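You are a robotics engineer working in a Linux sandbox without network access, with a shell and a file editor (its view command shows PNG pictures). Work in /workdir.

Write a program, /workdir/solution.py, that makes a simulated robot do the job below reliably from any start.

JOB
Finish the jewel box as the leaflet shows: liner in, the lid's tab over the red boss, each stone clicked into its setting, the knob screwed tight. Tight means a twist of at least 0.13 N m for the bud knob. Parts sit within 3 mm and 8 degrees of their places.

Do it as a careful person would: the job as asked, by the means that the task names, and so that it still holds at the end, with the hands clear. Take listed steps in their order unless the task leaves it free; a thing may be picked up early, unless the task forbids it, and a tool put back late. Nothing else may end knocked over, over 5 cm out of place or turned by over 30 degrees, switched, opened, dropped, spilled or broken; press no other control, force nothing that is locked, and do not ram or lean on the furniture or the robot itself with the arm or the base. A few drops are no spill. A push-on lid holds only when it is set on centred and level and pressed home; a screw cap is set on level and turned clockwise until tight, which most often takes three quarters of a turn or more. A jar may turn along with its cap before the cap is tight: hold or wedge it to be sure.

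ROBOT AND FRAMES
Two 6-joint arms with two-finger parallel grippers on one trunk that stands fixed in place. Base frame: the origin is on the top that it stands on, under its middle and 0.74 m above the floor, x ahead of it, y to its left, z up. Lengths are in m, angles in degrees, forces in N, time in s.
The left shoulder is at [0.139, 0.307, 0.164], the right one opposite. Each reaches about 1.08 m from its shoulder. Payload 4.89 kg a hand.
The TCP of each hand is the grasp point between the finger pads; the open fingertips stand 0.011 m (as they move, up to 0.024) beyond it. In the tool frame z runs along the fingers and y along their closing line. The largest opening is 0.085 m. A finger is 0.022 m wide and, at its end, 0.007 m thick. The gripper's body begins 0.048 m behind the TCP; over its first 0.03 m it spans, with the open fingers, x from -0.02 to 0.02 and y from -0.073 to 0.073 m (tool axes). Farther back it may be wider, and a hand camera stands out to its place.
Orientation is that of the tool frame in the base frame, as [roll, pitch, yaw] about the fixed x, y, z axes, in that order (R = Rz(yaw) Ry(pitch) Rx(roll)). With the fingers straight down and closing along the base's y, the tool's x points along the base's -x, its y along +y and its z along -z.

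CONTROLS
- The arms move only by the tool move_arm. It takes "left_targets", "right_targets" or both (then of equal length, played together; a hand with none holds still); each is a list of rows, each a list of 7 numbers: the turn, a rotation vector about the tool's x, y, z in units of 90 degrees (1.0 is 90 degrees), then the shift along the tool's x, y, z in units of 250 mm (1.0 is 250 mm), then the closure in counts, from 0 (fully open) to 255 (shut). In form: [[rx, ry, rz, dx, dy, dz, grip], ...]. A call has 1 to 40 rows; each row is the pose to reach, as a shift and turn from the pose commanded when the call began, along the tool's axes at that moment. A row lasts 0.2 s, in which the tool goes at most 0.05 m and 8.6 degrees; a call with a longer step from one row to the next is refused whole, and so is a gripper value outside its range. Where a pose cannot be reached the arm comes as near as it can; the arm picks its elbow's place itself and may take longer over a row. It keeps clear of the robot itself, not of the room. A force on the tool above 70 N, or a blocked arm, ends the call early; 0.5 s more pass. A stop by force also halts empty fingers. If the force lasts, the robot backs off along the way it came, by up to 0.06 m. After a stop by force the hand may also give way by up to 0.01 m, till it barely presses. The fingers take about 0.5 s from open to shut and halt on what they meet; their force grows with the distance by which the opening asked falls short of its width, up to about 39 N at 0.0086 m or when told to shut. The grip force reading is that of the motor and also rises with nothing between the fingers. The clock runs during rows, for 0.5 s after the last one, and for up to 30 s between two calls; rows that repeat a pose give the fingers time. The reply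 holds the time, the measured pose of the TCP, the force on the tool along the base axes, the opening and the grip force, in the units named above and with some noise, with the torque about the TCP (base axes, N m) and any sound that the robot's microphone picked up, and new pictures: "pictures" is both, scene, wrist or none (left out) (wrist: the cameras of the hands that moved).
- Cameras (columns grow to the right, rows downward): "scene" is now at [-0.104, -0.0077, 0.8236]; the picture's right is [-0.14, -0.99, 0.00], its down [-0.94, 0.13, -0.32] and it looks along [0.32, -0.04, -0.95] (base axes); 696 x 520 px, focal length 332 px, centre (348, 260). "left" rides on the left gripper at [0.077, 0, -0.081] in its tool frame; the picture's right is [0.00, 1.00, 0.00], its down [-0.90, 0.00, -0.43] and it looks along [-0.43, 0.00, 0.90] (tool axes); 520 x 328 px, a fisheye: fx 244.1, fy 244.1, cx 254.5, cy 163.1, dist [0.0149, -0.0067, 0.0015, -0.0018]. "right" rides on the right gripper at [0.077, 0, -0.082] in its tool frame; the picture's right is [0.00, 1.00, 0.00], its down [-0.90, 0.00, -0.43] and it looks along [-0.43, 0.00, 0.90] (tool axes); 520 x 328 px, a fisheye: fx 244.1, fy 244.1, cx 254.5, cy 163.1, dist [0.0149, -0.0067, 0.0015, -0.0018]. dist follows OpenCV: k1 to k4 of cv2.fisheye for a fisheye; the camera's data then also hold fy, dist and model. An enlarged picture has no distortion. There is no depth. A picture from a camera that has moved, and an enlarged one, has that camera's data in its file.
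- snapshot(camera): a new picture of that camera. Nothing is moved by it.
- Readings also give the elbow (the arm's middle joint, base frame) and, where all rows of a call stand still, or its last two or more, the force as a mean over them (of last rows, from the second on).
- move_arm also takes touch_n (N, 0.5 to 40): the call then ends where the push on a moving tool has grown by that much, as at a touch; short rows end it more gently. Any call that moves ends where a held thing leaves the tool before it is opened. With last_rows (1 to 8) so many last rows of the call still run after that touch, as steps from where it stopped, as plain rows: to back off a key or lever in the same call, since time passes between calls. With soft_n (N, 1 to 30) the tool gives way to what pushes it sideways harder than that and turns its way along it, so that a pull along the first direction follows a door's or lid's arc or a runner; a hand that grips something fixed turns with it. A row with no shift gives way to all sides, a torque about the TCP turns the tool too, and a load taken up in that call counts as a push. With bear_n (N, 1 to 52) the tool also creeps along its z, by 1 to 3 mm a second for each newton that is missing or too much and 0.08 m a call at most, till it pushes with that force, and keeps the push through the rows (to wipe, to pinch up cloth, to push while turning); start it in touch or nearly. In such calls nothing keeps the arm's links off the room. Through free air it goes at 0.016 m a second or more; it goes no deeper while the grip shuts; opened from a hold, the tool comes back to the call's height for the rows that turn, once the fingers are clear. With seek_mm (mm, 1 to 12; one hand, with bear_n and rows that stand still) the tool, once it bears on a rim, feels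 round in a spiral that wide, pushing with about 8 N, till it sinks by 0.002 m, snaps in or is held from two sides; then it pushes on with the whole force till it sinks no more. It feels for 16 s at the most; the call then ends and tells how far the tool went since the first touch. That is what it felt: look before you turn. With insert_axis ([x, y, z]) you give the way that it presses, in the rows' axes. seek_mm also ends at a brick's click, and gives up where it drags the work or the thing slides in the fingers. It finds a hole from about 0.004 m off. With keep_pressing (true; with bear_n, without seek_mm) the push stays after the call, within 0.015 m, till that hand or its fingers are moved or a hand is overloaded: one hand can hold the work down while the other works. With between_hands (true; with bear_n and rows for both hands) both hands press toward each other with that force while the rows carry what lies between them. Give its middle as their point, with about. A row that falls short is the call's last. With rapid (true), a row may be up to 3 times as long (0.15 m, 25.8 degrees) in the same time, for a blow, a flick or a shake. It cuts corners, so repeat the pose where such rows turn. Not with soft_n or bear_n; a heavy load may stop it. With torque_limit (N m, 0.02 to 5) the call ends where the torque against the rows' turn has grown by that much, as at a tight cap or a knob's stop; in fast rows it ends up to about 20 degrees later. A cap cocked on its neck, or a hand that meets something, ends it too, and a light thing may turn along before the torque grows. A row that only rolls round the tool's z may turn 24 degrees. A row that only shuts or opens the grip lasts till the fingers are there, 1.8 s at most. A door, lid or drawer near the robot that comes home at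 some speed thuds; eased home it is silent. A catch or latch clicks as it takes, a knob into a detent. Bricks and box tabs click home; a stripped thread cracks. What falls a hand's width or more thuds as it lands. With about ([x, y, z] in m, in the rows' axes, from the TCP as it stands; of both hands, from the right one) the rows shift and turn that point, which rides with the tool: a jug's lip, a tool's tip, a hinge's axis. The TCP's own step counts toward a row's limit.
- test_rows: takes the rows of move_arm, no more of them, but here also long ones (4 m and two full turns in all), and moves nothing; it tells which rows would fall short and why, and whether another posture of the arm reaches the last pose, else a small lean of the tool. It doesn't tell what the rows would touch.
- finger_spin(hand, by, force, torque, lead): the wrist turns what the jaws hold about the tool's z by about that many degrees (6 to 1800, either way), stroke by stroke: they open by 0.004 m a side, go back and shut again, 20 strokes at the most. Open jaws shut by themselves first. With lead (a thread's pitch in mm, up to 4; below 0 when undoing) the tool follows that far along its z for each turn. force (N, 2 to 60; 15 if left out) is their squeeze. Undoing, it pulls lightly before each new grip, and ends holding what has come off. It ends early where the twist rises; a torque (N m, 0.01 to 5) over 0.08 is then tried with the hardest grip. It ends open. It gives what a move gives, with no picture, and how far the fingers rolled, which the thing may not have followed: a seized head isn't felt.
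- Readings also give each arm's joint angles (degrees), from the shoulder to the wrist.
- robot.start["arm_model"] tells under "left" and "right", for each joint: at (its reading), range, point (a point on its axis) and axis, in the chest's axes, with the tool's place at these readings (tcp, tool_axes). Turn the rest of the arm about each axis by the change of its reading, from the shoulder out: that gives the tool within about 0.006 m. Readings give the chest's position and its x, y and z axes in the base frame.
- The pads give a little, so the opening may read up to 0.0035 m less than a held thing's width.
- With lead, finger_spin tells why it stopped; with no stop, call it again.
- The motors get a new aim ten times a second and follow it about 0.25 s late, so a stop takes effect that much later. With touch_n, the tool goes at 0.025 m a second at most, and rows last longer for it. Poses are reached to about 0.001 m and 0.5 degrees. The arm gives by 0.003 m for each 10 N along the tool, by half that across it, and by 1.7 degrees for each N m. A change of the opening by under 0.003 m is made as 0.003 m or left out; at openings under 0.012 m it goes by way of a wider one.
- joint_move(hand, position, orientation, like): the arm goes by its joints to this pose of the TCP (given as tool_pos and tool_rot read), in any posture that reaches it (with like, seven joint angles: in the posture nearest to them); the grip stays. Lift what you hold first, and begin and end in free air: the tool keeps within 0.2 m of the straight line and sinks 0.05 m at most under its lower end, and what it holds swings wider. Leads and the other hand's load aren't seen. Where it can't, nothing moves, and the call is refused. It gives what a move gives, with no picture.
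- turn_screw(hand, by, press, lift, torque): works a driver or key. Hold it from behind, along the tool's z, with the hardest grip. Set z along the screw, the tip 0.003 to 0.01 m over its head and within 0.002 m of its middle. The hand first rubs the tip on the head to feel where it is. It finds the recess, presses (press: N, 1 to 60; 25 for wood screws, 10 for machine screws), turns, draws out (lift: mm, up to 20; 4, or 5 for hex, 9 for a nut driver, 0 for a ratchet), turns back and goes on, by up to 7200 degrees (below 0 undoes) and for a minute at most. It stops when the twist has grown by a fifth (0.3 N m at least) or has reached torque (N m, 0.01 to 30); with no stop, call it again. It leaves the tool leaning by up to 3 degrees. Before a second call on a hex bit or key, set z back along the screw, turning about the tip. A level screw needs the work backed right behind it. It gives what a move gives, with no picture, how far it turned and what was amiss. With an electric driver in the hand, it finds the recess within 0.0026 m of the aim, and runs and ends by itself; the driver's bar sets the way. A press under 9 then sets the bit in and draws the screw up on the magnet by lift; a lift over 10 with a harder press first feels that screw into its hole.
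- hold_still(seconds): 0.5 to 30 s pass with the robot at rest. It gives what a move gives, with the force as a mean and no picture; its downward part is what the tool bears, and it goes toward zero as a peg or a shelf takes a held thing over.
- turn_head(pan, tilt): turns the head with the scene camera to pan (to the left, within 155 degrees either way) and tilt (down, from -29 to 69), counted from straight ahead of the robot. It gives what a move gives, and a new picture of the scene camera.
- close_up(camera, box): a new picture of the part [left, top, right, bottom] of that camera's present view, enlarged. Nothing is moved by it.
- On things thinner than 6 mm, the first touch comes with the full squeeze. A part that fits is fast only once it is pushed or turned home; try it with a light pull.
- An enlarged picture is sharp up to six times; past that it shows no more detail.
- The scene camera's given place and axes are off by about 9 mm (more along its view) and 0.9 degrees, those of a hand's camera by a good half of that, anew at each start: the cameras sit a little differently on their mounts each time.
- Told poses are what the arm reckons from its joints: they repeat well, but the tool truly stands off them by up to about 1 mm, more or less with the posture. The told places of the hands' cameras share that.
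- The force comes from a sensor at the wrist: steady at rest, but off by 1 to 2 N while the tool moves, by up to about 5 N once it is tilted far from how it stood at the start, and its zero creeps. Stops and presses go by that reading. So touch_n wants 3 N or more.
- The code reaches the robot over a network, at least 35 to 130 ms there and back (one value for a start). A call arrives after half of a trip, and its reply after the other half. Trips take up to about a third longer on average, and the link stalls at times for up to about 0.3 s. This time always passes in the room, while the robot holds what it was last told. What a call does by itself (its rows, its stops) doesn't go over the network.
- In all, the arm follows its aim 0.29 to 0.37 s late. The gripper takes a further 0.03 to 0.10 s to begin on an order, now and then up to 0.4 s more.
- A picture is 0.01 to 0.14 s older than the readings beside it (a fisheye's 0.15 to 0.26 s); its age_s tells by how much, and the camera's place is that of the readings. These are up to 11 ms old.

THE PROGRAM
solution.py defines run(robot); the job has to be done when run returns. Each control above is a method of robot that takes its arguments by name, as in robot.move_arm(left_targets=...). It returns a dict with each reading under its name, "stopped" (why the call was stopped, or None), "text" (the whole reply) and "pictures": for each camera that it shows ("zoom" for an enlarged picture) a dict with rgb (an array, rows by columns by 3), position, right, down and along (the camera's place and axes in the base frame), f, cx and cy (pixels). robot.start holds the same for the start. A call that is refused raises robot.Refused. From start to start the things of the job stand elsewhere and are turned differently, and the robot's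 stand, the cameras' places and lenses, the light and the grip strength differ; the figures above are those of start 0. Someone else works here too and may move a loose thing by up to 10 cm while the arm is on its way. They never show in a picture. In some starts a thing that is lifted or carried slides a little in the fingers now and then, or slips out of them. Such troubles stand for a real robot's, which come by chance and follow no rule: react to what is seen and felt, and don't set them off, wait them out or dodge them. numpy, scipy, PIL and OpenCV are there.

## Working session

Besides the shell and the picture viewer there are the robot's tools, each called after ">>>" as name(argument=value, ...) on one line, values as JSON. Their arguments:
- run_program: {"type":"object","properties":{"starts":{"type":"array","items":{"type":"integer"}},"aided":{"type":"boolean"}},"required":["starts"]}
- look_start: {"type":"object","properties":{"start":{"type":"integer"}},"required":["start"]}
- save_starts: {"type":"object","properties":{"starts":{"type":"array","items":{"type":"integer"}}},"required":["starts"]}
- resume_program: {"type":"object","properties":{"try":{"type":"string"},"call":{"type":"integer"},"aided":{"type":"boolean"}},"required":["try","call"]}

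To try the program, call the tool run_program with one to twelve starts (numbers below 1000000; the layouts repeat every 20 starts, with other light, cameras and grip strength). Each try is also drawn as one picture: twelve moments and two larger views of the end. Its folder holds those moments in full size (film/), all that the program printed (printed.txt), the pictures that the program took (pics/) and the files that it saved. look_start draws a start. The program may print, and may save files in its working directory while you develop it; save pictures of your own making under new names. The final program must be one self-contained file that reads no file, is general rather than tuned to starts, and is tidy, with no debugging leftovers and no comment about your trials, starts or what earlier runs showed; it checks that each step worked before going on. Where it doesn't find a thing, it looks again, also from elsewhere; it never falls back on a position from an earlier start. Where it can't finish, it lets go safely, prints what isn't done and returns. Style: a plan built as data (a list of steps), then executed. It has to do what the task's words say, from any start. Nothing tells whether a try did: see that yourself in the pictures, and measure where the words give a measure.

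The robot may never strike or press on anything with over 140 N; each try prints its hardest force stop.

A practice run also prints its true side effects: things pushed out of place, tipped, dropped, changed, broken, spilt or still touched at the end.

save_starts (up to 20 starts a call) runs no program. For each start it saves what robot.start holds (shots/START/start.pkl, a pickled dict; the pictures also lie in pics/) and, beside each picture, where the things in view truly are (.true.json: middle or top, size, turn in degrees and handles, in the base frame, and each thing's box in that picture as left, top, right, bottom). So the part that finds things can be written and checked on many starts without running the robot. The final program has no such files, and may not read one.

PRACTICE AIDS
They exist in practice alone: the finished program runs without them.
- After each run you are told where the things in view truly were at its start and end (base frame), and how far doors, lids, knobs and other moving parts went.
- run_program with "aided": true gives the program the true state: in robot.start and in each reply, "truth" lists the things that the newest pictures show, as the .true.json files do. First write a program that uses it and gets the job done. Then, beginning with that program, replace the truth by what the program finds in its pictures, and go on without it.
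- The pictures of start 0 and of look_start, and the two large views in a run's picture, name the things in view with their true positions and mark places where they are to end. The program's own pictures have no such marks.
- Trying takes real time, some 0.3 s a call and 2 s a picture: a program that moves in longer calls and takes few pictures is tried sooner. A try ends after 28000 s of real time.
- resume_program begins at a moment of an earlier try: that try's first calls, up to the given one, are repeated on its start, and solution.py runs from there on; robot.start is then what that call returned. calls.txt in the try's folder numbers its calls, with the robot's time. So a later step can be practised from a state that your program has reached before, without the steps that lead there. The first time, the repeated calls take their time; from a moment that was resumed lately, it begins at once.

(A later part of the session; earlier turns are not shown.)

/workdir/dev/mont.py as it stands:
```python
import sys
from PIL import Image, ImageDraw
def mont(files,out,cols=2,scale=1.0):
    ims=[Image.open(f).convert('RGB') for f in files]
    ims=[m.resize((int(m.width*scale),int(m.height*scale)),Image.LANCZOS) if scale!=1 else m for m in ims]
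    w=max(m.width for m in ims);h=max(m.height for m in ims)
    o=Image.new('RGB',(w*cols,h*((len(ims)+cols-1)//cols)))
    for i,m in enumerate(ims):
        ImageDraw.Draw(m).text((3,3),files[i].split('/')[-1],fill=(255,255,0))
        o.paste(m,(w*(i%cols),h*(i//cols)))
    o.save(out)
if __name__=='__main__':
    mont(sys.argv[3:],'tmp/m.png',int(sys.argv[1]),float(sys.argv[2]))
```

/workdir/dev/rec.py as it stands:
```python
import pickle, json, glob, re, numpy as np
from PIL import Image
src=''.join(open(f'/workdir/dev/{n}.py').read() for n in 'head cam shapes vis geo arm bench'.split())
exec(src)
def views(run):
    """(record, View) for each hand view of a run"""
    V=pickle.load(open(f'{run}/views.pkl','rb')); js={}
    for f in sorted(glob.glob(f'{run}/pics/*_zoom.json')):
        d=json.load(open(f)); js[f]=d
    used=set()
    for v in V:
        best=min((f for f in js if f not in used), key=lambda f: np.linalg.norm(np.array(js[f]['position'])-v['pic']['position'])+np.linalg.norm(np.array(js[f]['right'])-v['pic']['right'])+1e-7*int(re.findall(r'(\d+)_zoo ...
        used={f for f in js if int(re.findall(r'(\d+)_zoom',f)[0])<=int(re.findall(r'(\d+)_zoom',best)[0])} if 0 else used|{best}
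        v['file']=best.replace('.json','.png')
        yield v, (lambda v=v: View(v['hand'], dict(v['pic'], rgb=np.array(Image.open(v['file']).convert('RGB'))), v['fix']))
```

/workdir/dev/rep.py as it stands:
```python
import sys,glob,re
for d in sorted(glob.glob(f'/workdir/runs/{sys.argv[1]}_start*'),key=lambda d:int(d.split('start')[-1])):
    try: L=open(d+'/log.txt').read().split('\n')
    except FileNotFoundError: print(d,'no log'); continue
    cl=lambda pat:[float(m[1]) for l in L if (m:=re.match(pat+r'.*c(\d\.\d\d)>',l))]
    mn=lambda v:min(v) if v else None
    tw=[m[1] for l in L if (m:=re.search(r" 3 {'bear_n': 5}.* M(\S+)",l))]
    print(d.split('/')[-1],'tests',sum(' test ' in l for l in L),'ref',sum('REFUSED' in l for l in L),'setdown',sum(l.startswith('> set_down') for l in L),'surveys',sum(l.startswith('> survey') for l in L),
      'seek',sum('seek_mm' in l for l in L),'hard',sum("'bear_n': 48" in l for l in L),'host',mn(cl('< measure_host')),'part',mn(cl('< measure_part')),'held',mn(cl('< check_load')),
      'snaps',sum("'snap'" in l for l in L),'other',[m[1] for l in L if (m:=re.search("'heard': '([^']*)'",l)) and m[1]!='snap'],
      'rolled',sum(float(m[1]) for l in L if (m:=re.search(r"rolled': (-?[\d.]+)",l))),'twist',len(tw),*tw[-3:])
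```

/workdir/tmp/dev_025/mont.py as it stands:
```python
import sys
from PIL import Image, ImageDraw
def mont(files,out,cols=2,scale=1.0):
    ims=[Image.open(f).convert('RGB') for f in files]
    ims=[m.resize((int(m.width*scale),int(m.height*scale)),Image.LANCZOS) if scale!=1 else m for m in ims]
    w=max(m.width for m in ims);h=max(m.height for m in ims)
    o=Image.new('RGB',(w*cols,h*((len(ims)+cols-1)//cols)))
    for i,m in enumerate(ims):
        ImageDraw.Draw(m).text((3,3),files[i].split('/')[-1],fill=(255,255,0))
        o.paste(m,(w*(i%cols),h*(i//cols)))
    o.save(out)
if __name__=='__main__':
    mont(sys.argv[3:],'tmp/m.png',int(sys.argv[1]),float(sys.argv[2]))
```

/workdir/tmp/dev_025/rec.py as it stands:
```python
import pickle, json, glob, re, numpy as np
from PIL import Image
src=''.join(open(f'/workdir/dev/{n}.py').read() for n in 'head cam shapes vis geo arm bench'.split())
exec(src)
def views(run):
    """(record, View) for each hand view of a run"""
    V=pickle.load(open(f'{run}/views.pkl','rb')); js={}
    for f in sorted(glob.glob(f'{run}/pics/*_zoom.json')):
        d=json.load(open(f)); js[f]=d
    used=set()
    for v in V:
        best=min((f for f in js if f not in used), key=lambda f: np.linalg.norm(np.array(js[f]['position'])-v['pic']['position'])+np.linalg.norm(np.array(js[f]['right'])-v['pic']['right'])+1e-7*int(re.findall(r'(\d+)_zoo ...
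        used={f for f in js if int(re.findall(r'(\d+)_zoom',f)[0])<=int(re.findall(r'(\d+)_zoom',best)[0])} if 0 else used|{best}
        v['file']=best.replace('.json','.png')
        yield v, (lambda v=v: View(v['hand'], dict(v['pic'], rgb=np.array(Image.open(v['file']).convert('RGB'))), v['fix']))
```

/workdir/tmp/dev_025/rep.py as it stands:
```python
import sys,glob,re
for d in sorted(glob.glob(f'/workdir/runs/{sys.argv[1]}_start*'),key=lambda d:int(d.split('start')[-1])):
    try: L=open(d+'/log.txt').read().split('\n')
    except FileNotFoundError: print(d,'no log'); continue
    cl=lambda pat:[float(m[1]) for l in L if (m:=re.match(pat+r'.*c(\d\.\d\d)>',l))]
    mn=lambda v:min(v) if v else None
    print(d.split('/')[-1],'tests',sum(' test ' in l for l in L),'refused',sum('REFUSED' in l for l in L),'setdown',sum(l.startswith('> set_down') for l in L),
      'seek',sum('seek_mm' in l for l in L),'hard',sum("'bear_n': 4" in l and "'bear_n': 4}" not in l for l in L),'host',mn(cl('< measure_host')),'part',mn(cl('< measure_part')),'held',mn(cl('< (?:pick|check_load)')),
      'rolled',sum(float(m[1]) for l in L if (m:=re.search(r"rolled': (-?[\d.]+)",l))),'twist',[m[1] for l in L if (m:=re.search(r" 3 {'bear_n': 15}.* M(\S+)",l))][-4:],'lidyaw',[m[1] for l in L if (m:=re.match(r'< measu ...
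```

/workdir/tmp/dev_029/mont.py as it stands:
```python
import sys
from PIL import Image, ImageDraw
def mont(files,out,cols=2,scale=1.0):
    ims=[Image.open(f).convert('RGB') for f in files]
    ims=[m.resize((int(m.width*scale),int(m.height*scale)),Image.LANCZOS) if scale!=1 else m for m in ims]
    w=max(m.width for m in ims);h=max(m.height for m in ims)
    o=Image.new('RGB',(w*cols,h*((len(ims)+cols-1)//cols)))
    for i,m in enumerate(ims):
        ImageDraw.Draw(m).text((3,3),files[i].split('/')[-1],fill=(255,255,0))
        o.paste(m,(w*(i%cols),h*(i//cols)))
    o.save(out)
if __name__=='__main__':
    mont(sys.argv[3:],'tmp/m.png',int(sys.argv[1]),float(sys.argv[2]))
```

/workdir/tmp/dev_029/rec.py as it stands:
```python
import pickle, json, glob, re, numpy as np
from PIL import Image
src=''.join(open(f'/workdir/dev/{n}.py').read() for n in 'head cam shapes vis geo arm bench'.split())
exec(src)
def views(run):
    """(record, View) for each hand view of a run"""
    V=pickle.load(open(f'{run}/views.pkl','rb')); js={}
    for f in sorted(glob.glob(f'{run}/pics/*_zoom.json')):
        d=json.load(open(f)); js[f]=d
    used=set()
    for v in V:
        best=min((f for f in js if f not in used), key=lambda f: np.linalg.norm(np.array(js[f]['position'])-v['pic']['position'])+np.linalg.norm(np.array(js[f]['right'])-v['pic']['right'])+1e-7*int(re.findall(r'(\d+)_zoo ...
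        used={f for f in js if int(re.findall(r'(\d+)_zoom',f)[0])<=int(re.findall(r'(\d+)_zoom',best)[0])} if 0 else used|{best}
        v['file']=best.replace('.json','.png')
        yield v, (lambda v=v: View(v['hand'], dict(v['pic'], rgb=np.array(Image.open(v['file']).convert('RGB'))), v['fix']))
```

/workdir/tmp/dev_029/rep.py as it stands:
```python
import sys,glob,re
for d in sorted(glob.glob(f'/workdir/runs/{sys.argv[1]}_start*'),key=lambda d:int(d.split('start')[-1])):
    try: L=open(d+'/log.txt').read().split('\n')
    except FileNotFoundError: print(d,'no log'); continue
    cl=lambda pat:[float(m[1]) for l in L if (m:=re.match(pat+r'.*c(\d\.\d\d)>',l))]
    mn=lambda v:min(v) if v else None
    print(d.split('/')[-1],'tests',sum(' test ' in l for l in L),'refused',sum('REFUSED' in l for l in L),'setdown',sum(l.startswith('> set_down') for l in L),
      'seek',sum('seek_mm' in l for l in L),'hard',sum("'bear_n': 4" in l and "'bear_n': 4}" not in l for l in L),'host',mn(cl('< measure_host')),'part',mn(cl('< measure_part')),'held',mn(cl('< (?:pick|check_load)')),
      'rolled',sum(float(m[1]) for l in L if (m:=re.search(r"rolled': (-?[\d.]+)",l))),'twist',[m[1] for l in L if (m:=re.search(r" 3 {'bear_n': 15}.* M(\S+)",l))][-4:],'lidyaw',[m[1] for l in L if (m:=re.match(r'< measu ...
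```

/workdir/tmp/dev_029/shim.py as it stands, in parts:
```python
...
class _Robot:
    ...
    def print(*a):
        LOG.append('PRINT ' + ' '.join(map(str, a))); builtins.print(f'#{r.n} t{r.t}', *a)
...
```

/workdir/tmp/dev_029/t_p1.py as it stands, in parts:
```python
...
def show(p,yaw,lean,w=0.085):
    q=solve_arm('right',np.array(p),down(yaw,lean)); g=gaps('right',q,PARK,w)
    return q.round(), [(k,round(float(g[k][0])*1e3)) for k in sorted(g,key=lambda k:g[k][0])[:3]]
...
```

>>> run_program(starts=[20,21,22,23,24,25,26,27,28,29,30,31])

```text
start 20: the program ran to its end; ended at 719 s after 517 calls; force stops 0; side effects: none; picture: runs/031_start20/film.png
truly, at the start (base frame, m): velvet liner middle [0.193, -0.253, 0.013], turned 77.0 degrees; jewel box lid middle [-0.024, -0.264, 0.02], turned 89.0 degrees; lotus collar middle [-0.019, 0.149, 0.004], turned 120.0 degrees; square turquoise stone middle [0.098, 0.097, 0.007], turned 81.0 degrees; square turquoise stone middle [0.265, 0.013, 0.007], turned 99.0 degrees; square turquoise stone middle [0.216, 0.113, 0.007], turned 128.0 degrees; square turquoise stone middle [0.095, 0.307, 0.007], turned 133.0 degrees; round coral stone middle [0.073, 0.163, 0.008], turned 78.0 degrees; round coral stone middle [0.249, 0.238, 0.008], turned 118.0 degrees; round lapis stone middle [0.156, 0.179, 0.008], turned 52.0 degrees; round lapis stone middle [0.16, 0.343, 0.008], turned 120.0 degrees; bud knob middle [0.066, 0.21, 0.014], turned 73.0 degrees
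truly, at the end (base frame, m): jewel box lid middle [0.138, -0.05, 0.054], turned 89.0 degrees; lotus collar middle [0.13, -0.049, 0.061], turned 86.0 degrees; square turquoise stone middle [0.176, -0.005, 0.052], turned 89.0 degrees; square turquoise stone middle [0.084, -0.094, 0.052], turned 179.0 degrees; square turquoise stone middle [0.086, -0.004, 0.052], turned 179.0 degrees; square turquoise stone middle [0.174, -0.095, 0.052], turned 180.0 degrees; round coral stone middle [0.175, -0.05, 0.052], turned 137.0 degrees; round coral stone middle [0.085, -0.049, 0.052], turned 117.0 degrees; round lapis stone middle [0.129, -0.095, 0.052], turned 50.0 degrees; round lapis stone middle [0.131, -0.005, 0.052], turned 149.0 degrees; bud knob middle [0.13, -0.05, 0.079], turned 63.0 degrees
#74 t91.0 To fit the lid: the lid slid in the fingers.
#218 t247.5 To fit the turquoise stone: the turquoise stone slid in the fingers.
calls 517 time 719.2 cpu 14

start 21: the program ran to its end; ended at 816 s after 541 calls; force stops 0; side effects: none; picture: runs/031_start21/film.png
truly, at the start (base frame, m): velvet liner middle [0.218, -0.179, 0.013], turned 53.0 degrees; jewel box lid middle [0.027, -0.201, 0.02], turned 87.0 degrees; lotus collar middle [-0.041, 0.094, 0.004], turned 71.0 degrees; square turquoise stone middle [0.127, 0.121, 0.007], turned 55.0 degrees; square turquoise stone middle [0.246, 0.058, 0.007], turned 141.0 degrees; square turquoise stone middle [0.271, 0.146, 0.007], turned 91.0 degrees; square turquoise stone middle [0.248, 0.357, 0.007], turned 120.0 degrees; round coral stone middle [0.282, 0.101, 0.008], turned 45.0 degrees; round coral stone middle [0.118, 0.196, 0.008], turned 133.0 degrees; round lapis stone middle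 [0.18, 0.181, 0.008], turned 96.0 degrees; round lapis stone middle [0.163, 0.375, 0.008], turned 116.0 degrees; bud knob middle [0.081, 0.251, 0.014], turned 89.0 degrees; jewel box middle [0.131, 0.0, 0.02], turned 90.0 degrees
truly, at the end (base frame, m): jewel box lid middle [0.137, 0.004, 0.054], turned 89.0 degrees; lotus collar middle [0.13, 0.004, 0.061], turned 148.0 degrees; square turquoise stone middle [0.173, -0.042, 0.052], turned 89.0 degrees; square turquoise stone middle [0.085, 0.05, 0.052], turned -90.0 degrees; square turquoise stone middle [0.083, -0.04, 0.052], turned 179.0 degrees; square turquoise stone middle [0.175, 0.048, 0.052], turned -90.0 degrees; round coral stone middle [0.084, 0.005, 0.052], turned 44.0 degrees; round coral stone middle [0.174, 0.003, 0.052], turned 132.0 degrees; round lapis stone middle [0.128, -0.041, 0.052], turned 96.0 degrees; round lapis stone middle [0.13, 0.049, 0.052], turned 144.0 degrees; bud knob middle [0.129, 0.004, 0.079], turned -164.0 degrees
#48 t58.4 To fit the liner: the liner slid in the fingers.
#383 t433.5 To fit the lotus collar: the lotus collar slipped out of the fingers.
#434 t530.5 To fit the lotus collar: the lotus collar did not go home.
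calls 541 time 816.2 cpu 13

start 22: the program ran to its end; ended at 604 s after 417 calls; force stops 0; side effects: none; picture: runs/031_start22/film.png
truly, at the start (base frame, m): velvet liner middle [0.194, -0.228, 0.013], turned 89.0 degrees; jewel box lid middle [0.0, -0.184, 0.02], turned 101.0 degrees; lotus collar middle [0.016, 0.179, 0.004], turned 93.0 degrees; square turquoise stone middle [0.235, 0.052, 0.007], turned 101.0 degrees; square turquoise stone middle [0.124, 0.14, 0.007], turned 132.0 degrees; square turquoise stone middle [0.15, 0.205, 0.007], turned 106.0 degrees; square turquoise stone middle [0.097, 0.223, 0.007], turned 156.0 degrees; round coral stone middle [0.2, 0.239, 0.008], turned 41.0 degrees; round coral stone middle [0.1, 0.317, 0.008], turned 128.0 degrees; round lapis stone middle [0.226, 0.168, 0.008], turned 81.0 degrees; round lapis stone middle [0.258, 0.261, 0.008], turned 70.0 degrees; bud knob middle [0.008, 0.257, 0.014], turned 53.0 degrees
truly, at the end (base frame, m): jewel box lid middle [0.138, 0.001, 0.054], turned 90.0 degrees; lotus collar middle [0.13, 0.001, 0.061], turned 93.0 degrees; square turquoise stone middle [0.084, -0.044, 0.052], turned 90.0 degrees; square turquoise stone middle [0.174, -0.045, 0.052], turned 179.0 degrees; square turquoise stone middle [0.085, 0.046, 0.052], turned 90.0 degrees; square turquoise stone middle [0.175, 0.045, 0.052], turned -180.0 degrees; round coral stone middle [0.085, 0.001, 0.052], turned 41.0 degrees; round coral stone middle [0.175, 0.0, 0.052], turned -159.0 degrees; round lapis stone middle [0.13, 0.046, 0.052], turned 80.0 degrees; round lapis stone middle [0.129, -0.044, 0.052], turned 70.0 degrees; bud knob middle [0.13, 0.001, 0.079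], turned 106.0 degrees
calls 417 time 603.5 cpu 10

start 23: the program ran to its end; ended at 817 s after 578 calls; force stops 0; side effects: none; picture: runs/031_start23/film.png
truly, at the start (base frame, m): velvet liner middle [0.211, -0.216, 0.013], turned 62.0 degrees; jewel box lid middle [0.022, -0.242, 0.02], turned 104.0 degrees; lotus collar middle [0.073, 0.056, 0.004], turned 69.0 degrees; square turquoise stone middle [0.232, 0.129, 0.007], turned 96.0 degrees; square turquoise stone middle [0.238, 0.052, 0.007], turned 72.0 degrees; square turquoise stone middle [0.028, 0.199, 0.007], turned 87.0 degrees; round coral stone middle [0.286, 0.127, 0.008], turned 48.0 degrees; round coral stone middle [0.17, 0.173, 0.008], turned 114.0 degrees; round lapis stone middle [0.221, 0.225, 0.008], turned 107.0 degrees; round lapis stone middle [0.105, 0.26, 0.008], turned 117.0 degrees; bud knob middle [0.001, 0.258, 0.014], turned 88.0 degrees
truly, at the end (base frame, m): jewel box lid middle [0.138, -0.05, 0.054], turned 90.0 degrees; lotus collar middle [0.13, -0.05, 0.061], turned 3.0 degrees; square turquoise stone middle [0.085, -0.095, 0.052], turned 0.0 degrees; square turquoise stone middle [0.085, -0.005, 0.052], turned 179.0 degrees; square turquoise stone middle [0.175, -0.005, 0.052], turned 0.0 degrees; square turquoise stone middle [0.175, -0.095, 0.052], turned 180.0 degrees; round coral stone middle [0.085, -0.05, 0.052], turned 165.0 degrees; round coral stone middle [0.175, -0.05, 0.052], turned 113.0 degrees; round lapis stone middle [0.13, -0.095, 0.052], turned 107.0 degrees; round lapis stone middle [0.13, -0.005, 0.052], turned 161.0 degrees; bud knob middle [0.13, -0.05, 0.079], turned -129.0 degrees
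#122 t153.7 To fit the turquoise stone: the turquoise stone slid in the fingers.
#274 t313.8 To fit the turquoise stone: the turquoise stone slid in the fingers.
#362 t403.6 To fit the coral stone: the coral stone slid in the fingers.
#466 t510.9 To fit the lotus collar: the lotus collar is not where it was.
calls 578 time 816.9 cpu 18

start 24: the program ran to its end; ended at 102 s after 90 calls; force stops 2, the hardest at 81 N; side effects: jb lid is still touched; picture: runs/031_start24/film.png
truly, at the start (base frame, m): velvet liner middle [0.222, -0.217, 0.013], turned 109.0 degrees; jewel box lid middle [0.014, -0.27, 0.02], turned 111.0 degrees; lotus collar middle [0.138, 0.057, 0.004], turned 85.0 degrees; square turquoise stone middle [0.215, 0.062, 0.007], turned 97.0 degrees; square turquoise stone middle [0.26, 0.083, 0.007], turned 102.0 degrees; square turquoise stone middle [0.085, 0.18, 0.007], turned 102.0 degrees; square turquoise stone middle [0.168, 0.301, 0.007], turned 127.0 degrees; round coral stone middle [0.209, 0.121, 0.008], turned 70.0 degrees; round coral stone middle [0.111, 0.139, 0.008], turned 162.0 degrees; round lapis stone middle [0.28, 0.172, 0.008], turned 78.0 degrees; round lapis stone middle [0.145, 0.239, 0.008], turned 82.0 degrees; bud knob middle [-0.023, 0.128, 0.014], turned 124.0 degrees
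truly, at the end (base frame, m): velvet liner middle [0.153, -0.225, 0.017], turned 93.0 degrees; jewel box lid middle [0.168, -0.219, 0.06], turned 93.0 degrees; lotus collar middle [0.138, 0.057, 0.004], turned 85.0 degrees; square turquoise stone middle [0.215, 0.062, 0.007], turned 97.0 degrees; square turquoise stone middle [0.26, 0.083, 0.007], turned 102.0 degrees; square turquoise stone middle [0.085, 0.18, 0.007], turned 102.0 degrees; square turquoise stone middle [0.168, 0.301, 0.007], turned 127.0 degrees; round coral stone middle [0.209, 0.121, 0.008], turned 70.0 degrees; round coral stone middle [0.111, 0.139, 0.008], turned 162.0 degrees; round lapis stone middle [0.28, 0.172, 0.008], turned 78.0 degrees; round lapis stone middle [0.145, 0.239, 0.008], turned 82.0 degrees; bud knob middle [-0.023, 0.128, 0.014], turned 124.0 degrees; jewel box middle [0.154, -0.225, 0.02], turned 93.0 degrees; leaflet middle [-0.205, -0.046, 0.133], turned 90.0 degrees
#74 t92.0 To fit the lid: the lid slid in the fingers.
#76 t94.3 To fit the lid: the left hand was stopped on its way.
#78 t95.3 To fit the lid: the left hand was stopped on its way.
#80 t96.5 To fit the lid: the left hand was stopped on its way.
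#82 t97.6 To fit the lid: the left hand was stopped on its way.
#84 t98.6 To fit the lid: the left hand was stopped on its way.
#86 t99.8 To fit the lid: the left hand was stopped on its way.
#88 t100.9 To fit the lid: the left hand was stopped on its way.
#88 t100.9 Could not fit the lid. Not done: fit the lid; fit the turquoise stone; fit the turquoise stone; fit the turquoise stone; fit the turquoise stone; fit the coral stone; fit the coral stone; fit the lapis stone; fit the lapis stone; fit the lotus collar; fit the bud knob; tighten the bud knob
calls 90 time 102.2 cpu 3

start 25: the program ran to its end; ended at 721 s after 502 calls; force stops 0; side effects: none; picture: runs/031_start25/film.png
truly, at the start (base frame, m): velvet liner middle [0.233, -0.239, 0.013], turned 93.0 degrees; jewel box lid middle [0.051, -0.163, 0.02], turned 100.0 degrees; lotus collar middle [0.094, 0.16, 0.004], turned 106.0 degrees; square turquoise stone middle [0.284, 0.154, 0.007], turned 95.0 degrees; square turquoise stone middle [0.218, 0.13, 0.007], turned 121.0 degrees; square turquoise stone middle [0.25, 0.19, 0.007], turned 92.0 degrees; square turquoise stone middle [0.072, 0.239, 0.007], turned 118.0 degrees; round coral stone middle [0.14, 0.214, 0.008], turned 94.0 degrees; round coral stone middle [0.259, 0.302, 0.008], turned 128.0 degrees; round lapis stone middle [0.218, 0.292, 0.008], turned 70.0 degrees; round lapis stone middle [0.171, 0.283, 0.008], turned 119.0 degrees; bud knob middle [0.038, 0.294, 0.014], turned 83.0 degrees; jewel box middle [0.131, 0.0, 0.02], turned 90.0 degrees
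truly, at the end (base frame, m): jewel box lid middle [0.139, 0.0, 0.054], turned 89.0 degrees; lotus collar middle [0.131, 0.0, 0.061], turned 92.0 degrees; square turquoise stone middle [0.085, -0.045, 0.052], turned 90.0 degrees; square turquoise stone middle [0.086, 0.045, 0.052], turned 89.0 degrees; square turquoise stone middle [0.175, -0.046, 0.052], turned 179.0 degrees; square turquoise stone middle [0.176, 0.044, 0.052], turned -91.0 degrees; round coral stone middle [0.176, -0.001, 0.052], turned 105.0 degrees; round coral stone middle [0.086, 0.0, 0.052], turned 132.0 degrees; round lapis stone middle [0.13, -0.045, 0.052], turned 70.0 degrees; round lapis stone middle [0.131, 0.045, 0.052], turned 111.0 degrees; bud knob middle [0.131, 0.0, 0.079], turned 157.0 degrees
#256 t282.0 To fit the coral stone: the coral stone slipped out of the fingers.
#420 t466.1 To fit the bud knob: the bud knob slipped out of the fingers.
calls 502 time 721.3 cpu 14

start 26: the program ran to its end; ended at 666 s after 492 calls; force stops 0; side effects: none; picture: runs/031_start26/film.png
truly, at the start (base frame, m): velvet liner middle [0.198, -0.247, 0.013], turned 99.0 degrees; jewel box lid middle [0.032, -0.268, 0.02], turned 88.0 degrees; lotus collar middle [0.078, 0.083, 0.004], turned 115.0 degrees; square turquoise stone middle [0.285, 0.06, 0.007], turned 65.0 degrees; square turquoise stone middle [0.24, 0.054, 0.007], turned 97.0 degrees; square turquoise stone middle [0.014, 0.147, 0.007], turned 136.0 degrees; square turquoise stone middle [0.257, 0.188, 0.007], turned 121.0 degrees; round coral stone middle [0.085, 0.177, 0.008], turned 70.0 degrees; round coral stone middle [0.152, 0.201, 0.008], turned 111.0 degrees; round lapis stone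 middle [0.248, 0.28, 0.008], turned 128.0 degrees; bud knob middle [0.09, 0.223, 0.014], turned 74.0 degrees
truly, at the end (base frame, m): jewel box lid middle [0.136, -0.053, 0.054], turned 91.0 degrees; lotus collar middle [0.129, -0.053, 0.061], turned 123.0 degrees; square turquoise stone middle [0.084, -0.1, 0.052], turned 92.0 degrees; square turquoise stone middle [0.082, -0.01, 0.052], turned 92.0 degrees; square turquoise stone middle [0.174, -0.098, 0.052], turned 92.0 degrees; square turquoise stone middle [0.172, -0.008, 0.052], turned -88.0 degrees; round coral stone middle [0.173, -0.053, 0.052], turned 12.0 degrees; round coral stone middle [0.083, -0.055, 0.052], turned 111.0 degrees; round lapis stone middle [0.127, -0.009, 0.052], turned 169.0 degrees; round lapis stone middle [0.129, -0.099, 0.052], turned 131.0 degrees; bud knob middle [0.128, -0.054, 0.079], turned -172.0 degrees
#74 t86.2 To fit the lid: the lid slid in the fingers.
#401 t410.0 To fit the bud knob: the bud knob slid in the fingers.
calls 492 time 665.6 cpu 11

start 27: the program ran to its end; ended at 866 s after 619 calls; force stops 0; side effects: none; picture: runs/031_start27/film.png
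truly, at the start (base frame, m): velvet liner middle [0.218, -0.243, 0.013], turned 94.0 degrees; jewel box lid middle [0.024, -0.238, 0.02], turned 105.0 degrees; lotus collar middle [0.083, 0.251, 0.004], turned 109.0 degrees; square turquoise stone middle [0.283, 0.093, 0.007], turned 54.0 degrees; square turquoise stone middle [0.244, 0.061, 0.007], turned 82.0 degrees; square turquoise stone middle [0.062, 0.104, 0.007], turned 80.0 degrees; square turquoise stone middle [0.012, 0.22, 0.007], turned 158.0 degrees; round coral stone middle [0.255, 0.232, 0.008], turned 63.0 degrees; round coral stone middle [0.218, 0.238, 0.008], turned 86.0 degrees; round lapis stone middle [0.157, 0.15, 0.008], turned 89.0 degrees; round lapis stone middle [0.177, 0.277, 0.008], turned 85.0 degrees; bud knob middle [-0.012, 0.301, 0.014], turned 66.0 degrees
truly, at the end (base frame, m): velvet liner middle [0.131, 0.001, 0.017], turned 90.0 degrees; jewel box lid middle [0.139, 0.001, 0.054], turned 90.0 degrees; lotus collar middle [0.131, 0.001, 0.061], turned 179.0 degrees; square turquoise stone middle [0.175, -0.045, 0.052], turned 179.0 degrees; square turquoise stone middle [0.085, -0.044, 0.052], turned 90.0 degrees; square turquoise stone middle [0.176, 0.045, 0.052], turned 180.0 degrees; square turquoise stone middle [0.086, 0.046, 0.052], turned 180.0 degrees; round coral stone middle [0.086, 0.001, 0.052], turned 63.0 degrees; round coral stone middle [0.176, 0.0, 0.052], turned 85.0 degrees; round lapis stone middle [0.131, 0.046, 0.052], turned 89.0 degrees; round lapis stone middle [0.13, -0.044, 0.052], turned 83.0 degrees; bud knob middle [0.131, 0.001, 0.079], turned -49.0 degrees
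#354 t390.2 To fit the bud knob: the bud knob slipped out of the fingers.
#510 t571.2 To fit the bud knob: the bud knob slid in the fingers.
calls 619 time 865.8 cpu 20

start 28: the program ran to its end; ended at 662 s after 441 calls; force stops 0; side effects: none; picture: runs/031_start28/film.png
truly, at the start (base frame, m): velvet liner middle [0.206, -0.201, 0.013], turned 87.0 degrees; jewel box lid middle [0.034, -0.256, 0.02], turned 77.0 degrees; lotus collar middle [-0.041, 0.106, 0.004], turned 72.0 degrees; square turquoise stone middle [0.257, 0.14, 0.007], turned 33.0 degrees; square turquoise stone middle [0.183, 0.07, 0.007], turned 120.0 degrees; square turquoise stone middle [0.033, 0.095, 0.007], turned 127.0 degrees; square turquoise stone middle [0.1, 0.175, 0.007], turned 134.0 degrees; round coral stone middle [0.134, 0.076, 0.008], turned 88.0 degrees; round coral stone middle [0.028, 0.17, 0.008], turned 121.0 degrees; round lapis stone middle [0.289, 0.215, 0.008], turned 54.0 degrees; round lapis stone middle [0.226, 0.275, 0.008], turned 101.0 degrees; bud knob middle [0.023, 0.245, 0.014], turned 116.0 degrees
truly, at the end (base frame, m): jewel box lid middle [0.138, -0.05, 0.054], turned 89.0 degrees; lotus collar middle [0.131, -0.05, 0.061], turned 177.0 degrees; square turquoise stone middle [0.086, -0.004, 0.052], turned 0.0 degrees; square turquoise stone middle [0.085, -0.094, 0.052], turned 89.0 degrees; square turquoise stone middle [0.176, -0.005, 0.052], turned 90.0 degrees; square turquoise stone middle [0.175, -0.095, 0.052], turned -91.0 degrees; round coral stone middle [0.085, -0.049, 0.052], turned 87.0 degrees; round coral stone middle [0.175, -0.05, 0.052], turned 120.0 degrees; round lapis stone middle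 [0.13, -0.095, 0.052], turned 52.0 degrees; round lapis stone middle [0.131, -0.005, 0.052], turned 101.0 degrees; bud knob middle [0.13, -0.05, 0.079], turned -86.0 degrees
#74 t87.6 To fit the lid: the lid slid in the fingers.
calls 441 time 662.4 cpu 9

start 29: the program ran to its end; ended at 730 s after 525 calls; force stops 0; side effects: none; picture: runs/031_start29/film.png
truly, at the start (base frame, m): velvet liner middle [0.224, -0.16, 0.013], turned 109.0 degrees; jewel box lid middle [0.032, -0.142, 0.02], turned 106.0 degrees; lotus collar middle [0.09, 0.179, 0.004], turned 77.0 degrees; square turquoise stone middle [0.227, 0.169, 0.007], turned 78.0 degrees; square turquoise stone middle [0.161, 0.219, 0.007], turned 79.0 degrees; square turquoise stone middle [0.077, 0.247, 0.007], turned 131.0 degrees; square turquoise stone middle [0.055, 0.29, 0.007], turned 147.0 degrees; round coral stone middle [0.275, 0.153, 0.008], turned 67.0 degrees; round coral stone middle [0.166, 0.282, 0.008], turned 90.0 degrees; round lapis stone middle [0.294, 0.215, 0.008], turned 108.0 degrees; round lapis stone middle [0.271, 0.33, 0.008], turned 101.0 degrees; bud knob middle [-0.045, 0.318, 0.014], turned 103.0 degrees; jewel box middle [0.131, 0.05, 0.02], turned 90.0 degrees
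truly, at the end (base frame, m): jewel box lid middle [0.138, 0.051, 0.054], turned 90.0 degrees; lotus collar middle [0.13, 0.051, 0.061], turned 91.0 degrees; square turquoise stone middle [0.085, 0.006, 0.052], turned -90.0 degrees; square turquoise stone middle [0.175, 0.095, 0.052], turned -180.0 degrees; square turquoise stone middle [0.085, 0.096, 0.052], turned -90.0 degrees; square turquoise stone middle [0.175, 0.005, 0.052], turned -90.0 degrees; round coral stone middle [0.085, 0.051, 0.052], turned 68.0 degrees; round coral stone middle [0.175, 0.05, 0.052], turned 105.0 degrees; round lapis stone middle [0.13, 0.006, 0.052], turned -134.0 degrees; round lapis stone middle [0.13, 0.096, 0.052], turned -136.0 degrees; bud knob middle [0.13, 0.051, 0.079], turned -149.0 degrees
#210 t249.1 To fit the turquoise stone: the turquoise stone slid in the fingers.
#363 t405.3 To fit the lapis stone: the lapis stone slid in the fingers.
calls 525 time 730.4 cpu 15

start 30: the program ran to its end; ended at 708 s after 482 calls; force stops 0; side effects: none; picture: runs/031_start30/film.png
truly, at the start (base frame, m): velvet liner middle [0.22, -0.277, 0.013], turned 89.0 degrees; jewel box lid middle [0.004, -0.234, 0.02], turned 60.0 degrees; lotus collar middle [0.093, 0.099, 0.004], turned 94.0 degrees; square turquoise stone middle [0.157, 0.068, 0.007], turned 110.0 degrees; square turquoise stone middle [0.214, 0.075, 0.007], turned 117.0 degrees; square turquoise stone middle [0.258, 0.064, 0.007], turned 145.0 degrees; square turquoise stone middle [0.105, 0.293, 0.007], turned 111.0 degrees; round coral stone middle [0.185, 0.167, 0.008], turned 111.0 degrees; round coral stone middle [0.041, 0.159, 0.008], turned 112.0 degrees; round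 lapis stone middle [0.294, 0.247, 0.008], turned 64.0 degrees; bud knob middle [-0.006, 0.227, 0.014], turned 91.0 degrees
truly, at the end (base frame, m): jewel box lid middle [0.137, -0.049, 0.054], turned 89.0 degrees; lotus collar middle [0.129, -0.05, 0.061], turned 69.0 degrees; square turquoise stone middle [0.085, -0.004, 0.052], turned 0.0 degrees; square turquoise stone middle [0.174, -0.095, 0.052], turned 89.0 degrees; square turquoise stone middle [0.175, -0.005, 0.052], turned -1.0 degrees; square turquoise stone middle [0.084, -0.094, 0.052], turned 179.0 degrees; round coral stone middle [0.084, -0.049, 0.052], turned 109.0 degrees; round coral stone middle [0.174, -0.05, 0.052], turned 110.0 degrees; round lapis stone middle [0.13, -0.004, 0.052], turned 116.0 degrees; round lapis stone middle [0.129, -0.094, 0.052], turned 63.0 degrees; bud knob middle [0.129, -0.049, 0.079], turned -103.0 degrees
#349 t376.2 To fit the lotus collar: the lotus collar slipped out of the fingers.
calls 482 time 708.4 cpu 11

start 31: the program ran to its end; ended at 626 s after 432 calls; force stops 0; side effects: none; picture: runs/031_start31/film.png
truly, at the start (base frame, m): velvet liner middle [0.205, -0.302, 0.013], turned 72.0 degrees; jewel box lid middle [0.034, -0.277, 0.02], turned 93.0 degrees; lotus collar middle [0.057, 0.141, 0.004], turned 64.0 degrees; square turquoise stone middle [0.288, 0.069, 0.007], turned 43.0 degrees; square turquoise stone middle [0.154, 0.085, 0.007], turned 82.0 degrees; square turquoise stone middle [0.128, 0.152, 0.007], turned 128.0 degrees; square turquoise stone middle [0.017, 0.201, 0.007], turned 146.0 degrees; round coral stone middle [0.272, 0.163, 0.008], turned 90.0 degrees; round coral stone middle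 [0.192, 0.169, 0.008], turned 89.0 degrees; round lapis stone middle [0.279, 0.114, 0.008], turned 50.0 degrees; round lapis stone middle [0.238, 0.299, 0.008], turned 93.0 degrees; bud knob middle [0.076, 0.216, 0.014], turned 96.0 degrees
truly, at the end (base frame, m): jewel box lid middle [0.137, -0.061, 0.054], turned 90.0 degrees; lotus collar middle [0.128, -0.06, 0.061], turned 89.0 degrees; square turquoise stone middle [0.083, -0.016, 0.052], turned 90.0 degrees; square turquoise stone middle [0.173, -0.016, 0.052], turned 89.0 degrees; square turquoise stone middle [0.174, -0.106, 0.052], turned -91.0 degrees; square turquoise stone middle [0.084, -0.106, 0.052], turned 179.0 degrees; round coral stone middle [0.084, -0.061, 0.052], turned 135.0 degrees; round coral stone middle [0.174, -0.061, 0.052], turned 89.0 degrees; round lapis stone middle [0.129, -0.106, 0.052], turned 50.0 degrees; round lapis stone middle [0.128, -0.016, 0.052], turned 94.0 degrees; bud knob middle [0.129, -0.061, 0.079], turned 88.0 degrees
#74 t89.3 To fit the lid: the lid slid in the fingers.
calls 432 time 625.6 cpu 10
```

```bash
cd /workdir; python3 dev/rep.py 031; sed -n '/> do lid/,$p' runs/031_start24/log.txt | grep -v "joint\|picture" | cut -c1-260 | sed 's/the force on the tool changed by as much as was asked; the commanded p/TOUCH/' | head -36; for s in 20 26 28 31 22 25; do echo == $s; sed -n '/> do lid/,/> do turq/p' runs/031_start$s/log.txt | grep "^#6[7-9] m\|^#7[0-9] m\|< pick\|< check" | cut -c1-170| sed 's/the force on the tool changed by as much as was asked; the commanded p/TOUCH/' | head -9; done
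```

```text
031_start20 tests 0 ref 0 setdown 5 surveys 1 seek 0 hard 0 host 0.75 part 0.72 held 0.45 snaps 8 other [] rolled 2148.0 twist 2 0.25 0.23
031_start21 tests 1 ref 0 setdown 3 surveys 2 seek 2 hard 0 host 0.47 part 0.66 held 0.36 snaps 8 other [] rolled 2149.0 twist 4 0.09 0.19 0.23
031_start22 tests 0 ref 0 setdown 1 surveys 1 seek 0 hard 0 host 0.76 part 0.54 held 0.42 snaps 8 other [] rolled 2151.0 twist 3 0.16 0.22 0.21
031_start23 tests 1 ref 0 setdown 3 surveys 2 seek 0 hard 0 host 0.74 part 0.81 held 0.48 snaps 8 other [] rolled 2151.0 twist 5 0.19 0.27 0.22
031_start24 tests 0 ref 0 setdown 8 surveys 1 seek 0 hard 0 host 0.84 part 0.84 held 0.62 snaps 0 other [] rolled 0 twist 0
031_start25 tests 0 ref 0 setdown 1 surveys 3 seek 0 hard 0 host 0.72 part 0.72 held 0.4 snaps 8 other [] rolled 2150.0 twist 2 0.27 0.25
031_start26 tests 0 ref 0 setdown 3 surveys 1 seek 0 hard 0 host 0.8 part 0.61 held 0.4 snaps 8 other [] rolled 2151.0 twist 21 0.16 0.26 0.23
031_start27 tests 0 ref 0 setdown 5 surveys 2 seek 0 hard 0 host 0.78 part 0.43 held 0.38 snaps 8 other [] rolled 2171.0 twist 29 0.11 0.24 0.19
031_start28 tests 0 ref 0 setdown 1 surveys 1 seek 0 hard 0 host 0.62 part 0.71 held 0.44 snaps 8 other [] rolled 2151.0 twist 8 0.13 0.23 0.25
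031_start29 tests 0 ref 0 setdown 4 surveys 1 seek 0 hard 0 host 0.78 part 0.68 held 0.38 snaps 8 other [] rolled 2152.0 twist 2 0.29 0.28
031_start30 tests 0 ref 0 setdown 1 surveys 2 seek 0 hard 0 host 0.71 part 0.67 held 0.46 snaps 8 other [] rolled 2146.0 twist 27 0.07 0.25 0.35
031_start31 tests 0 ref 0 setdown 1 surveys 1 seek 0 hard 0 host 0.75 part 0.7 held 0.37 snaps 8 other [] rolled 2203.0 twist 9 0.17 0.22 0.27
> do lid(0, 0, 0.034)
> free_hand 
< free_hand  
> fetch <lid [7.0, -273.3, 0.0] y20.6 c0.87>
> pick <lid [7.0, -273.3, 0.0] y20.6 c0.87>
#62 move_ l t78.9 11  [0.0064, -0.2734, 0.1055] [179.8, -0.4, 80.9] F[0.1, 0.3, 0.3] M0.0 w0.038   e[-0.6, -0.1, -0.4]
#63 move_ l t80.0 2  [0.0065, -0.2732, 0.1055] [179.8, -0.2, 80.8] F[0.1, 0.3, 0.1] M0.0 w0.038   e[-0.5, 0.1, -0.4]
> measure_part <lid [7.0, -273.3, 0.0] y20.6 c0.87> 
< measure_part <lid [7.1, -274.1, 0.0] y20.5 c0.84> 
#66 move_ l t81.4 1  [0.0074, -0.2739, 0.1054] [179.8, -0.3, 80.8] F[-0.5, 0.8, -0.1] M0.0 w0.038   e[0.3, 0.2, -0.5]
#67 move_ l t85.1 15 {'touch_n': 4} [0.0069, -0.274, 0.0357] [179.8, -0.3, 80.8] F[-1.0, 0.0, -0.1] M0.02 w0.0377   e[-0.2, 0.1, -0.2]
#68 move_ l t86.7 2  [0.0069, -0.2738, 0.0358] [179.8, 0.2, 80.7] F[-0.6, 0.7, -0.1] M0.06 w0.0241   e[-0.2, 0.3, -0.1]
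#69 move_ l t87.8 2  [0.0069, -0.2738, 0.0358] [179.8, 0.2, 80.7] F[-1.0, 0.5, 0.3] M0.06 w0.0241   e[-0.2, 0.3, -0.1]
< pick True <lid [0.5, 0.3, 35.8] y60.2 c0.57>
< fetch  
> put_in lid(0, 0, 0.034)
#72 move_ l t90.8 10  [0.131, -0.051, 0.0969] [-179.9, 0.1, 60.3] F[-1.1, 0.0, -3.0] M0.0 w0.0241   e[0.1, 0.4, 0.1]
#73 move_ l t92.0 2  [0.1311, -0.0511, 0.097] [-179.9, 0.1, 60.4] F[-1.2, 0.0, -3.0] M-0.01 w0.0241   e[0.2, 0.3, 0.2]
> check_load 
! check_load: the lid slid in the fingers
! put_in: the lid slid in the fingers
PRINT To fit the lid: the lid slid in the fingers.
> free_hand 
> set_down 
#76 move_ l t94.3 6  [0.1602, -0.2211, 0.0779] [179.6, 0.1, 60.3] F[-0.5, 8.5, 26.8] M-0.02 w0.0241   e[0.7, -1.0, 12.1]
! set_down: the left hand was stopped on its way
! free_hand: the left hand was stopped on its way
PRINT To fit the lid: the left hand was stopped on its way.
> free_hand 
> set_down 
#78 move_ l t95.3 1  [0.161, -0.2208, 0.0741] [179.8, 0.1, 60.2] F[1.7, 10.9, 45.9] M-0.07 w0.0241   e[1.5, -0.7, 8.3]
! set_down: the left hand was stopped on its way
! free_hand: the left hand was stopped on its way
PRINT To fit the lid: the left hand was stopped on its way.
> free_hand 
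> set_down 
== 20
#67 move_ l t84.4 15 {'touch_n': 4} [-0.0314, -0.2633, 0.0359] [-179.8, -0.1, -1.3] F[0.0, 0.0, 0.3] M0.03 w0.0374   e[-0.1, -0.2, 0.0]
#68 move_ l t85.8 2  [-0.0314, -0.2633, 0.0361] [-179.8, -0.1, -1.3] F[0.3, 0.7, 0.3] M0.01 w0.0241   e[-0.1, -0.2, 0.2]
#69 move_ l t86.9 2  [-0.0314, -0.2633, 0.0361] [-179.9, -0.1, -1.3] F[-0.1, 3.1, 7.3] M0.01 w0.0241   e[-0.1, -0.2, 0.2]
< pick True <lid [-0.1, 0.0, 36.1] y-0.2 c0.59>
#72 move_ l t89.8 9  [0.1303, -0.0492, 0.097] [-180.0, 0.1, -0.4] F[0.0, -0.3, -3.3] M0.02 w0.0241   e[-0.1, 0.1, -0.1]
#73 move_ l t91.0 2  [0.1303, -0.0492, 0.0971] [-180.0, 0.1, -0.4] F[0.2, -0.4, -3.2] M0.02 w0.0241   e[-0.1, 0.1, 0.0]
#76 move_ l t93.1 6  [0.1601, -0.2201, 0.0663] [-180.0, 0.1, -0.3] F[0.2, -0.3, -3.2] M0.01 w0.0241   e[0.0, 0.0, 0.2]
#77 move_ l t95.6 10 {'touch_n': 4} [0.1599, -0.2203, 0.0364] [-180.0, 0.0, -0.4] F[-0.1, -0.2, -1.8] M0.02 w0.0241 the force on the tool changed by as much as was asked;
#78 move_ l t97.0 2  [0.1599, -0.2203, 0.0363] [-180.0, 0.0, -0.4] F[0.2, -0.3, 0.3] M0.02 w0.0441   e[0.0, 0.0, -0.1]
== 26
#67 move_ l t79.7 15 {'touch_n': 4} [0.0244, -0.2668, 0.0359] [179.9, -0.2, 73.1] F[-0.3, -0.2, 0.2] M0.0 w0.0379   e[-0.2, 0.2, 0.0]
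#68 move_ l t80.9 2  [0.0245, -0.2667, 0.0359] [179.8, -0.2, 73.1] F[0.5, -0.1, 0.5] M0.0 w0.0232   e[-0.1, 0.3, 0.0]
#69 move_ l t82.0 2  [0.0244, -0.2667, 0.0359] [179.8, -0.2, 73.0] F[0.1, -0.2, 0.3] M-0.04 w0.0232   e[-0.2, 0.3, 0.0]
< pick True <lid [-0.8, -0.5, 35.9] y75.1 c0.63>
#72 move_ l t85.1 12  [0.1316, -0.0491, 0.097] [-180.0, -0.4, 75.4] F[0.6, -0.6, -3.4] M0.03 w0.0232   e[0.3, 0.4, 0.1]
#73 move_ l t86.2 2  [0.1315, -0.0493, 0.0973] [179.9, -0.4, 75.4] F[-0.1, -0.1, -2.9] M0.02 w0.0232   e[0.2, 0.2, 0.4]
#76 move_ l t88.2 6  [0.1606, -0.2198, 0.0653] [179.9, -0.4, 75.4] F[0.2, -0.2, -2.2] M0.01 w0.0232   e[0.1, -0.3, -0.6]
#77 move_ l t90.5 10 {'touch_n': 4} [0.1605, -0.2198, 0.0393] [-180.0, -0.4, 75.4] F[0.9, 0.8, -1.0] M0.01 w0.0232 the force on the tool changed by as much as was asked; 
#78 move_ l t91.7 2  [0.1605, -0.2198, 0.0392] [-180.0, -0.4, 75.4] F[0.5, 0.1, 0.6] M0.02 w0.0428   e[0.0, 0.0, -0.1]
== 28
#67 move_ l t81.5 15 {'touch_n': 4} [0.0267, -0.2539, 0.036] [179.9, -0.2, -28.0] F[0.3, -0.1, -0.1] M0.0 w0.038   e[-0.1, -0.1, 0.1]
#68 move_ l t82.8 2  [0.0267, -0.2539, 0.0359] [179.9, -0.2, -28.5] F[0.3, 0.5, 0.1] M0.02 w0.0231   e[-0.1, -0.1, 0.0]
#69 move_ l t83.9 2  [0.0267, -0.2539, 0.0359] [179.9, -0.2, -28.5] F[0.4, 0.3, -0.3] M-0.04 w0.0231   e[-0.1, -0.1, 0.0]
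< pick True <lid [-0.7, -0.1, 35.9] y-15.2 c0.53>
#72 move_ l t86.5 8  [0.13, -0.0491, 0.0973] [-179.9, -0.3, -15.1] F[0.0, -0.4, -4.1] M-0.02 w0.0231   e[-0.5, 0.6, 0.4]
#73 move_ l t87.6 2  [0.13, -0.0496, 0.0972] [-179.9, -0.3, -15.2] F[0.0, -0.4, -3.9] M-0.01 w0.0231   e[-0.5, 0.1, 0.3]
#76 move_ l t89.8 6  [0.1604, -0.2202, 0.0651] [-179.9, -0.3, -15.2] F[-0.3, 0.3, -3.2] M-0.01 w0.0231   e[-0.2, 0.0, -0.8]
#77 move_ l t92.0 9 {'touch_n': 4} [0.1606, -0.2203, 0.0363] [-179.8, -0.3, -15.2] F[0.1, 0.3, -2.7] M-0.02 w0.0231 the force on the tool changed by as much as was asked;
#78 move_ l t93.4 2  [0.1606, -0.2203, 0.0363] [-179.9, -0.3, -15.2] F[0.2, 0.9, -0.7] M-0.02 w0.0428   e[0.0, 0.0, 0.0]
== 31
#67 move_ l t82.6 15 {'touch_n': 4} [0.0257, -0.2781, 0.0362] [-180.0, -0.2, 92.7] F[0.0, -0.5, 0.2] M0.02 w0.0384   e[0.0, -0.1, 0.3]
#68 move_ l t83.9 2  [0.0258, -0.278, 0.0363] [-180.0, -0.2, 92.7] F[0.2, -0.4, 0.1] M0.09 w0.024   e[0.1, -0.0, 0.4]
#69 move_ l t85.0 2  [0.0257, -0.278, 0.0363] [-180.0, -0.2, 92.7] F[0.3, -0.1, 0.7] M0.07 w0.024   e[0.0, -0.0, 0.4]
< pick True <lid [0.7, -0.2, 36.3] y89.2 c0.53>
#72 move_ l t88.2 12  [0.1317, -0.051, 0.0971] [179.8, -0.1, 89.3] F[-0.1, -0.4, -2.3] M0.01 w0.024   e[0.6, 0.2, -0.2]
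#73 move_ l t89.3 2  [0.1317, -0.0511, 0.0972] [179.9, -0.1, 89.4] F[0.3, -0.1, -2.5] M0.02 w0.024   e[0.6, 0.1, -0.1]
#76 move_ l t91.5 6  [0.1605, -0.2213, 0.0659] [180.0, -0.2, 89.4] F[0.1, 0.2, -3.1] M0.02 w0.024   e[0.3, -0.4, -0.4]
#77 move_ l t93.6 9 {'touch_n': 4} [0.1604, -0.2205, 0.0405] [179.9, -0.2, 89.4] F[0.0, -0.4, -2.7] M0.04 w0.024 the force on the tool changed by as much as was asked; th
#78 move_ l t94.9 2  [0.1604, -0.2205, 0.0405] [180.0, -0.2, 89.4] F[-0.3, -0.2, 0.0] M0.03 w0.0441   e[0.0, 0.0, 0.0]
== 22
#67 move_ l t82.1 2  [0.0148, -0.2552, 0.1061] [179.8, 0.0, -19.4] F[-0.2, 0.4, 0.2] M-0.01 w0.0381   e[0.1, 0.0, 0.2]
#70 move_ l t83.4 1  [0.0156, -0.2552, 0.1063] [179.8, 0.0, -19.4] F[0.0, -0.1, -0.1] M0.0 w0.0381   e[0.3, 0.2, 0.4]
#71 move_ l t87.1 15 {'touch_n': 4} [0.0153, -0.2557, 0.0358] [179.8, 0.0, -19.4] F[0.1, 0.1, 0.0] M0.01 w0.0381   e[0.0, -0.3, -0.1]
#72 move_ l t88.4 2  [0.0152, -0.2556, 0.0359] [179.8, 0.1, -18.9] F[-0.1, 0.1, 0.1] M0.01 w0.0241   e[-0.1, -0.2, 0.0]
#73 move_ l t89.5 2  [0.0152, -0.2556, 0.0358] [179.8, 0.1, -18.9] F[-0.3, 0.3, 0.8] M0.06 w0.0241   e[-0.1, -0.2, -0.1]
< pick True <lid [-0.3, -0.3, 35.9] y-29.8 c0.62>
#76 move_ l t93.1 13  [0.131, 0.0001, 0.0966] [-179.8, 0.3, -29.7] F[0.2, 0.1, -3.4] M0.01 w0.0241   e[-0.3, 0.1, -0.3]
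#77 move_ l t94.2 2  [0.131, -0.0001, 0.0967] [-179.8, 0.3, -29.7] F[0.2, -0.1, -3.2] M0.01 w0.0241   e[-0.3, -0.1, -0.2]
< check_load  <lid [-0.4, -0.1, 35.9] y-29.9 c0.57>
== 25
#67 move_ l t81.0 15 {'touch_n': 4} [0.0426, -0.1656, 0.036] [179.9, -0.1, 10.0] F[0.2, 0.0, 0.3] M-0.01 w0.0376   e[0.2, -0.2, 0.1]
#68 move_ l t82.4 2  [0.0426, -0.1655, 0.0361] [179.9, -0.2, 10.0] F[0.6, 0.7, 0.4] M-0.01 w0.024   e[0.2, -0.1, 0.2]
#69 move_ l t83.5 2  [0.0426, -0.1655, 0.0361] [179.8, -0.1, 10.0] F[0.3, 0.9, 0.5] M-0.01 w0.024   e[0.2, -0.1, 0.2]
< pick True <lid [-0.4, 0.2, 36.1] y-0.3 c0.46>
#72 move_ l t87.2 14  [0.1304, 0.0001, 0.0968] [-179.9, -0.4, -0.5] F[0.3, 0.3, -2.9] M0.0 w0.024   e[0.0, 0.2, -0.3]
#73 move_ l t88.3 2  [0.1305, 0.0, 0.097] [-179.9, -0.4, -0.5] F[0.3, 0.2, -2.9] M0.0 w0.024   e[0.1, 0.1, -0.1]
< check_load  <lid [-0.6, 0.5, 36.1] y-0.3 c0.40>
#76 move_ l t89.4 1  [0.1305, 0.0, 0.097] [-179.9, -0.4, -0.5] F[0.2, 0.1, -2.9] M0.0 w0.024   e[-0.1, -0.1, -0.1]
#77 move_ l t91.4 6 {'touch_n': 3} [0.1305, 0.0003, 0.0711] [-179.9, -0.4, -0.5] F[0.4, -0.1, -3.2] M-0.01 w0.024 the force on the tool changed by as much as was asked; t
```

```bash
cd /workdir && cat > tmp/show.py <<'EOF'
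import sys; sys.path.insert(0,'/workdir/dev')
from rec import *
from mont import mont
# show.py cols scale run:n,n run:n,n
fs=[]
for a in sys.argv[3:]:
    run,ns=a.split(':'); ns=[int(x) for x in ns.split(',')]
    vs=[v for v,g in views('/workdir/runs/'+run)]
    for n in ns:
        v=max((v for v in vs if v['n']<=n),key=lambda v:v['n']); fs.append(v['file']); print(run,v['n'],v['file'].split('/')[-1])
mont(fs,'/workdir/tmp/m.png',int(sys.argv[1]),float(sys.argv[2]))
EOF
python3 tmp/show.py 4 0.55 031_start24:70,74 031_start20:70,74 031_start26:70,74 031_start28:70,74 031_start31:70,74 031_start22:70,74
```

```text
031_start24 70 084_zoom.png
031_start24 74 089_zoom.png
031_start20 70 084_zoom.png
031_start20 74 089_zoom.png
031_start26 70 083_zoom.png
031_start26 74 088_zoom.png
031_start28 70 084_zoom.png
031_start28 74 088_zoom.png
031_start31 70 083_zoom.png
031_start31 74 088_zoom.png
031_start22 68 082_zoom.png
031_start22 74 089_zoom.png
```

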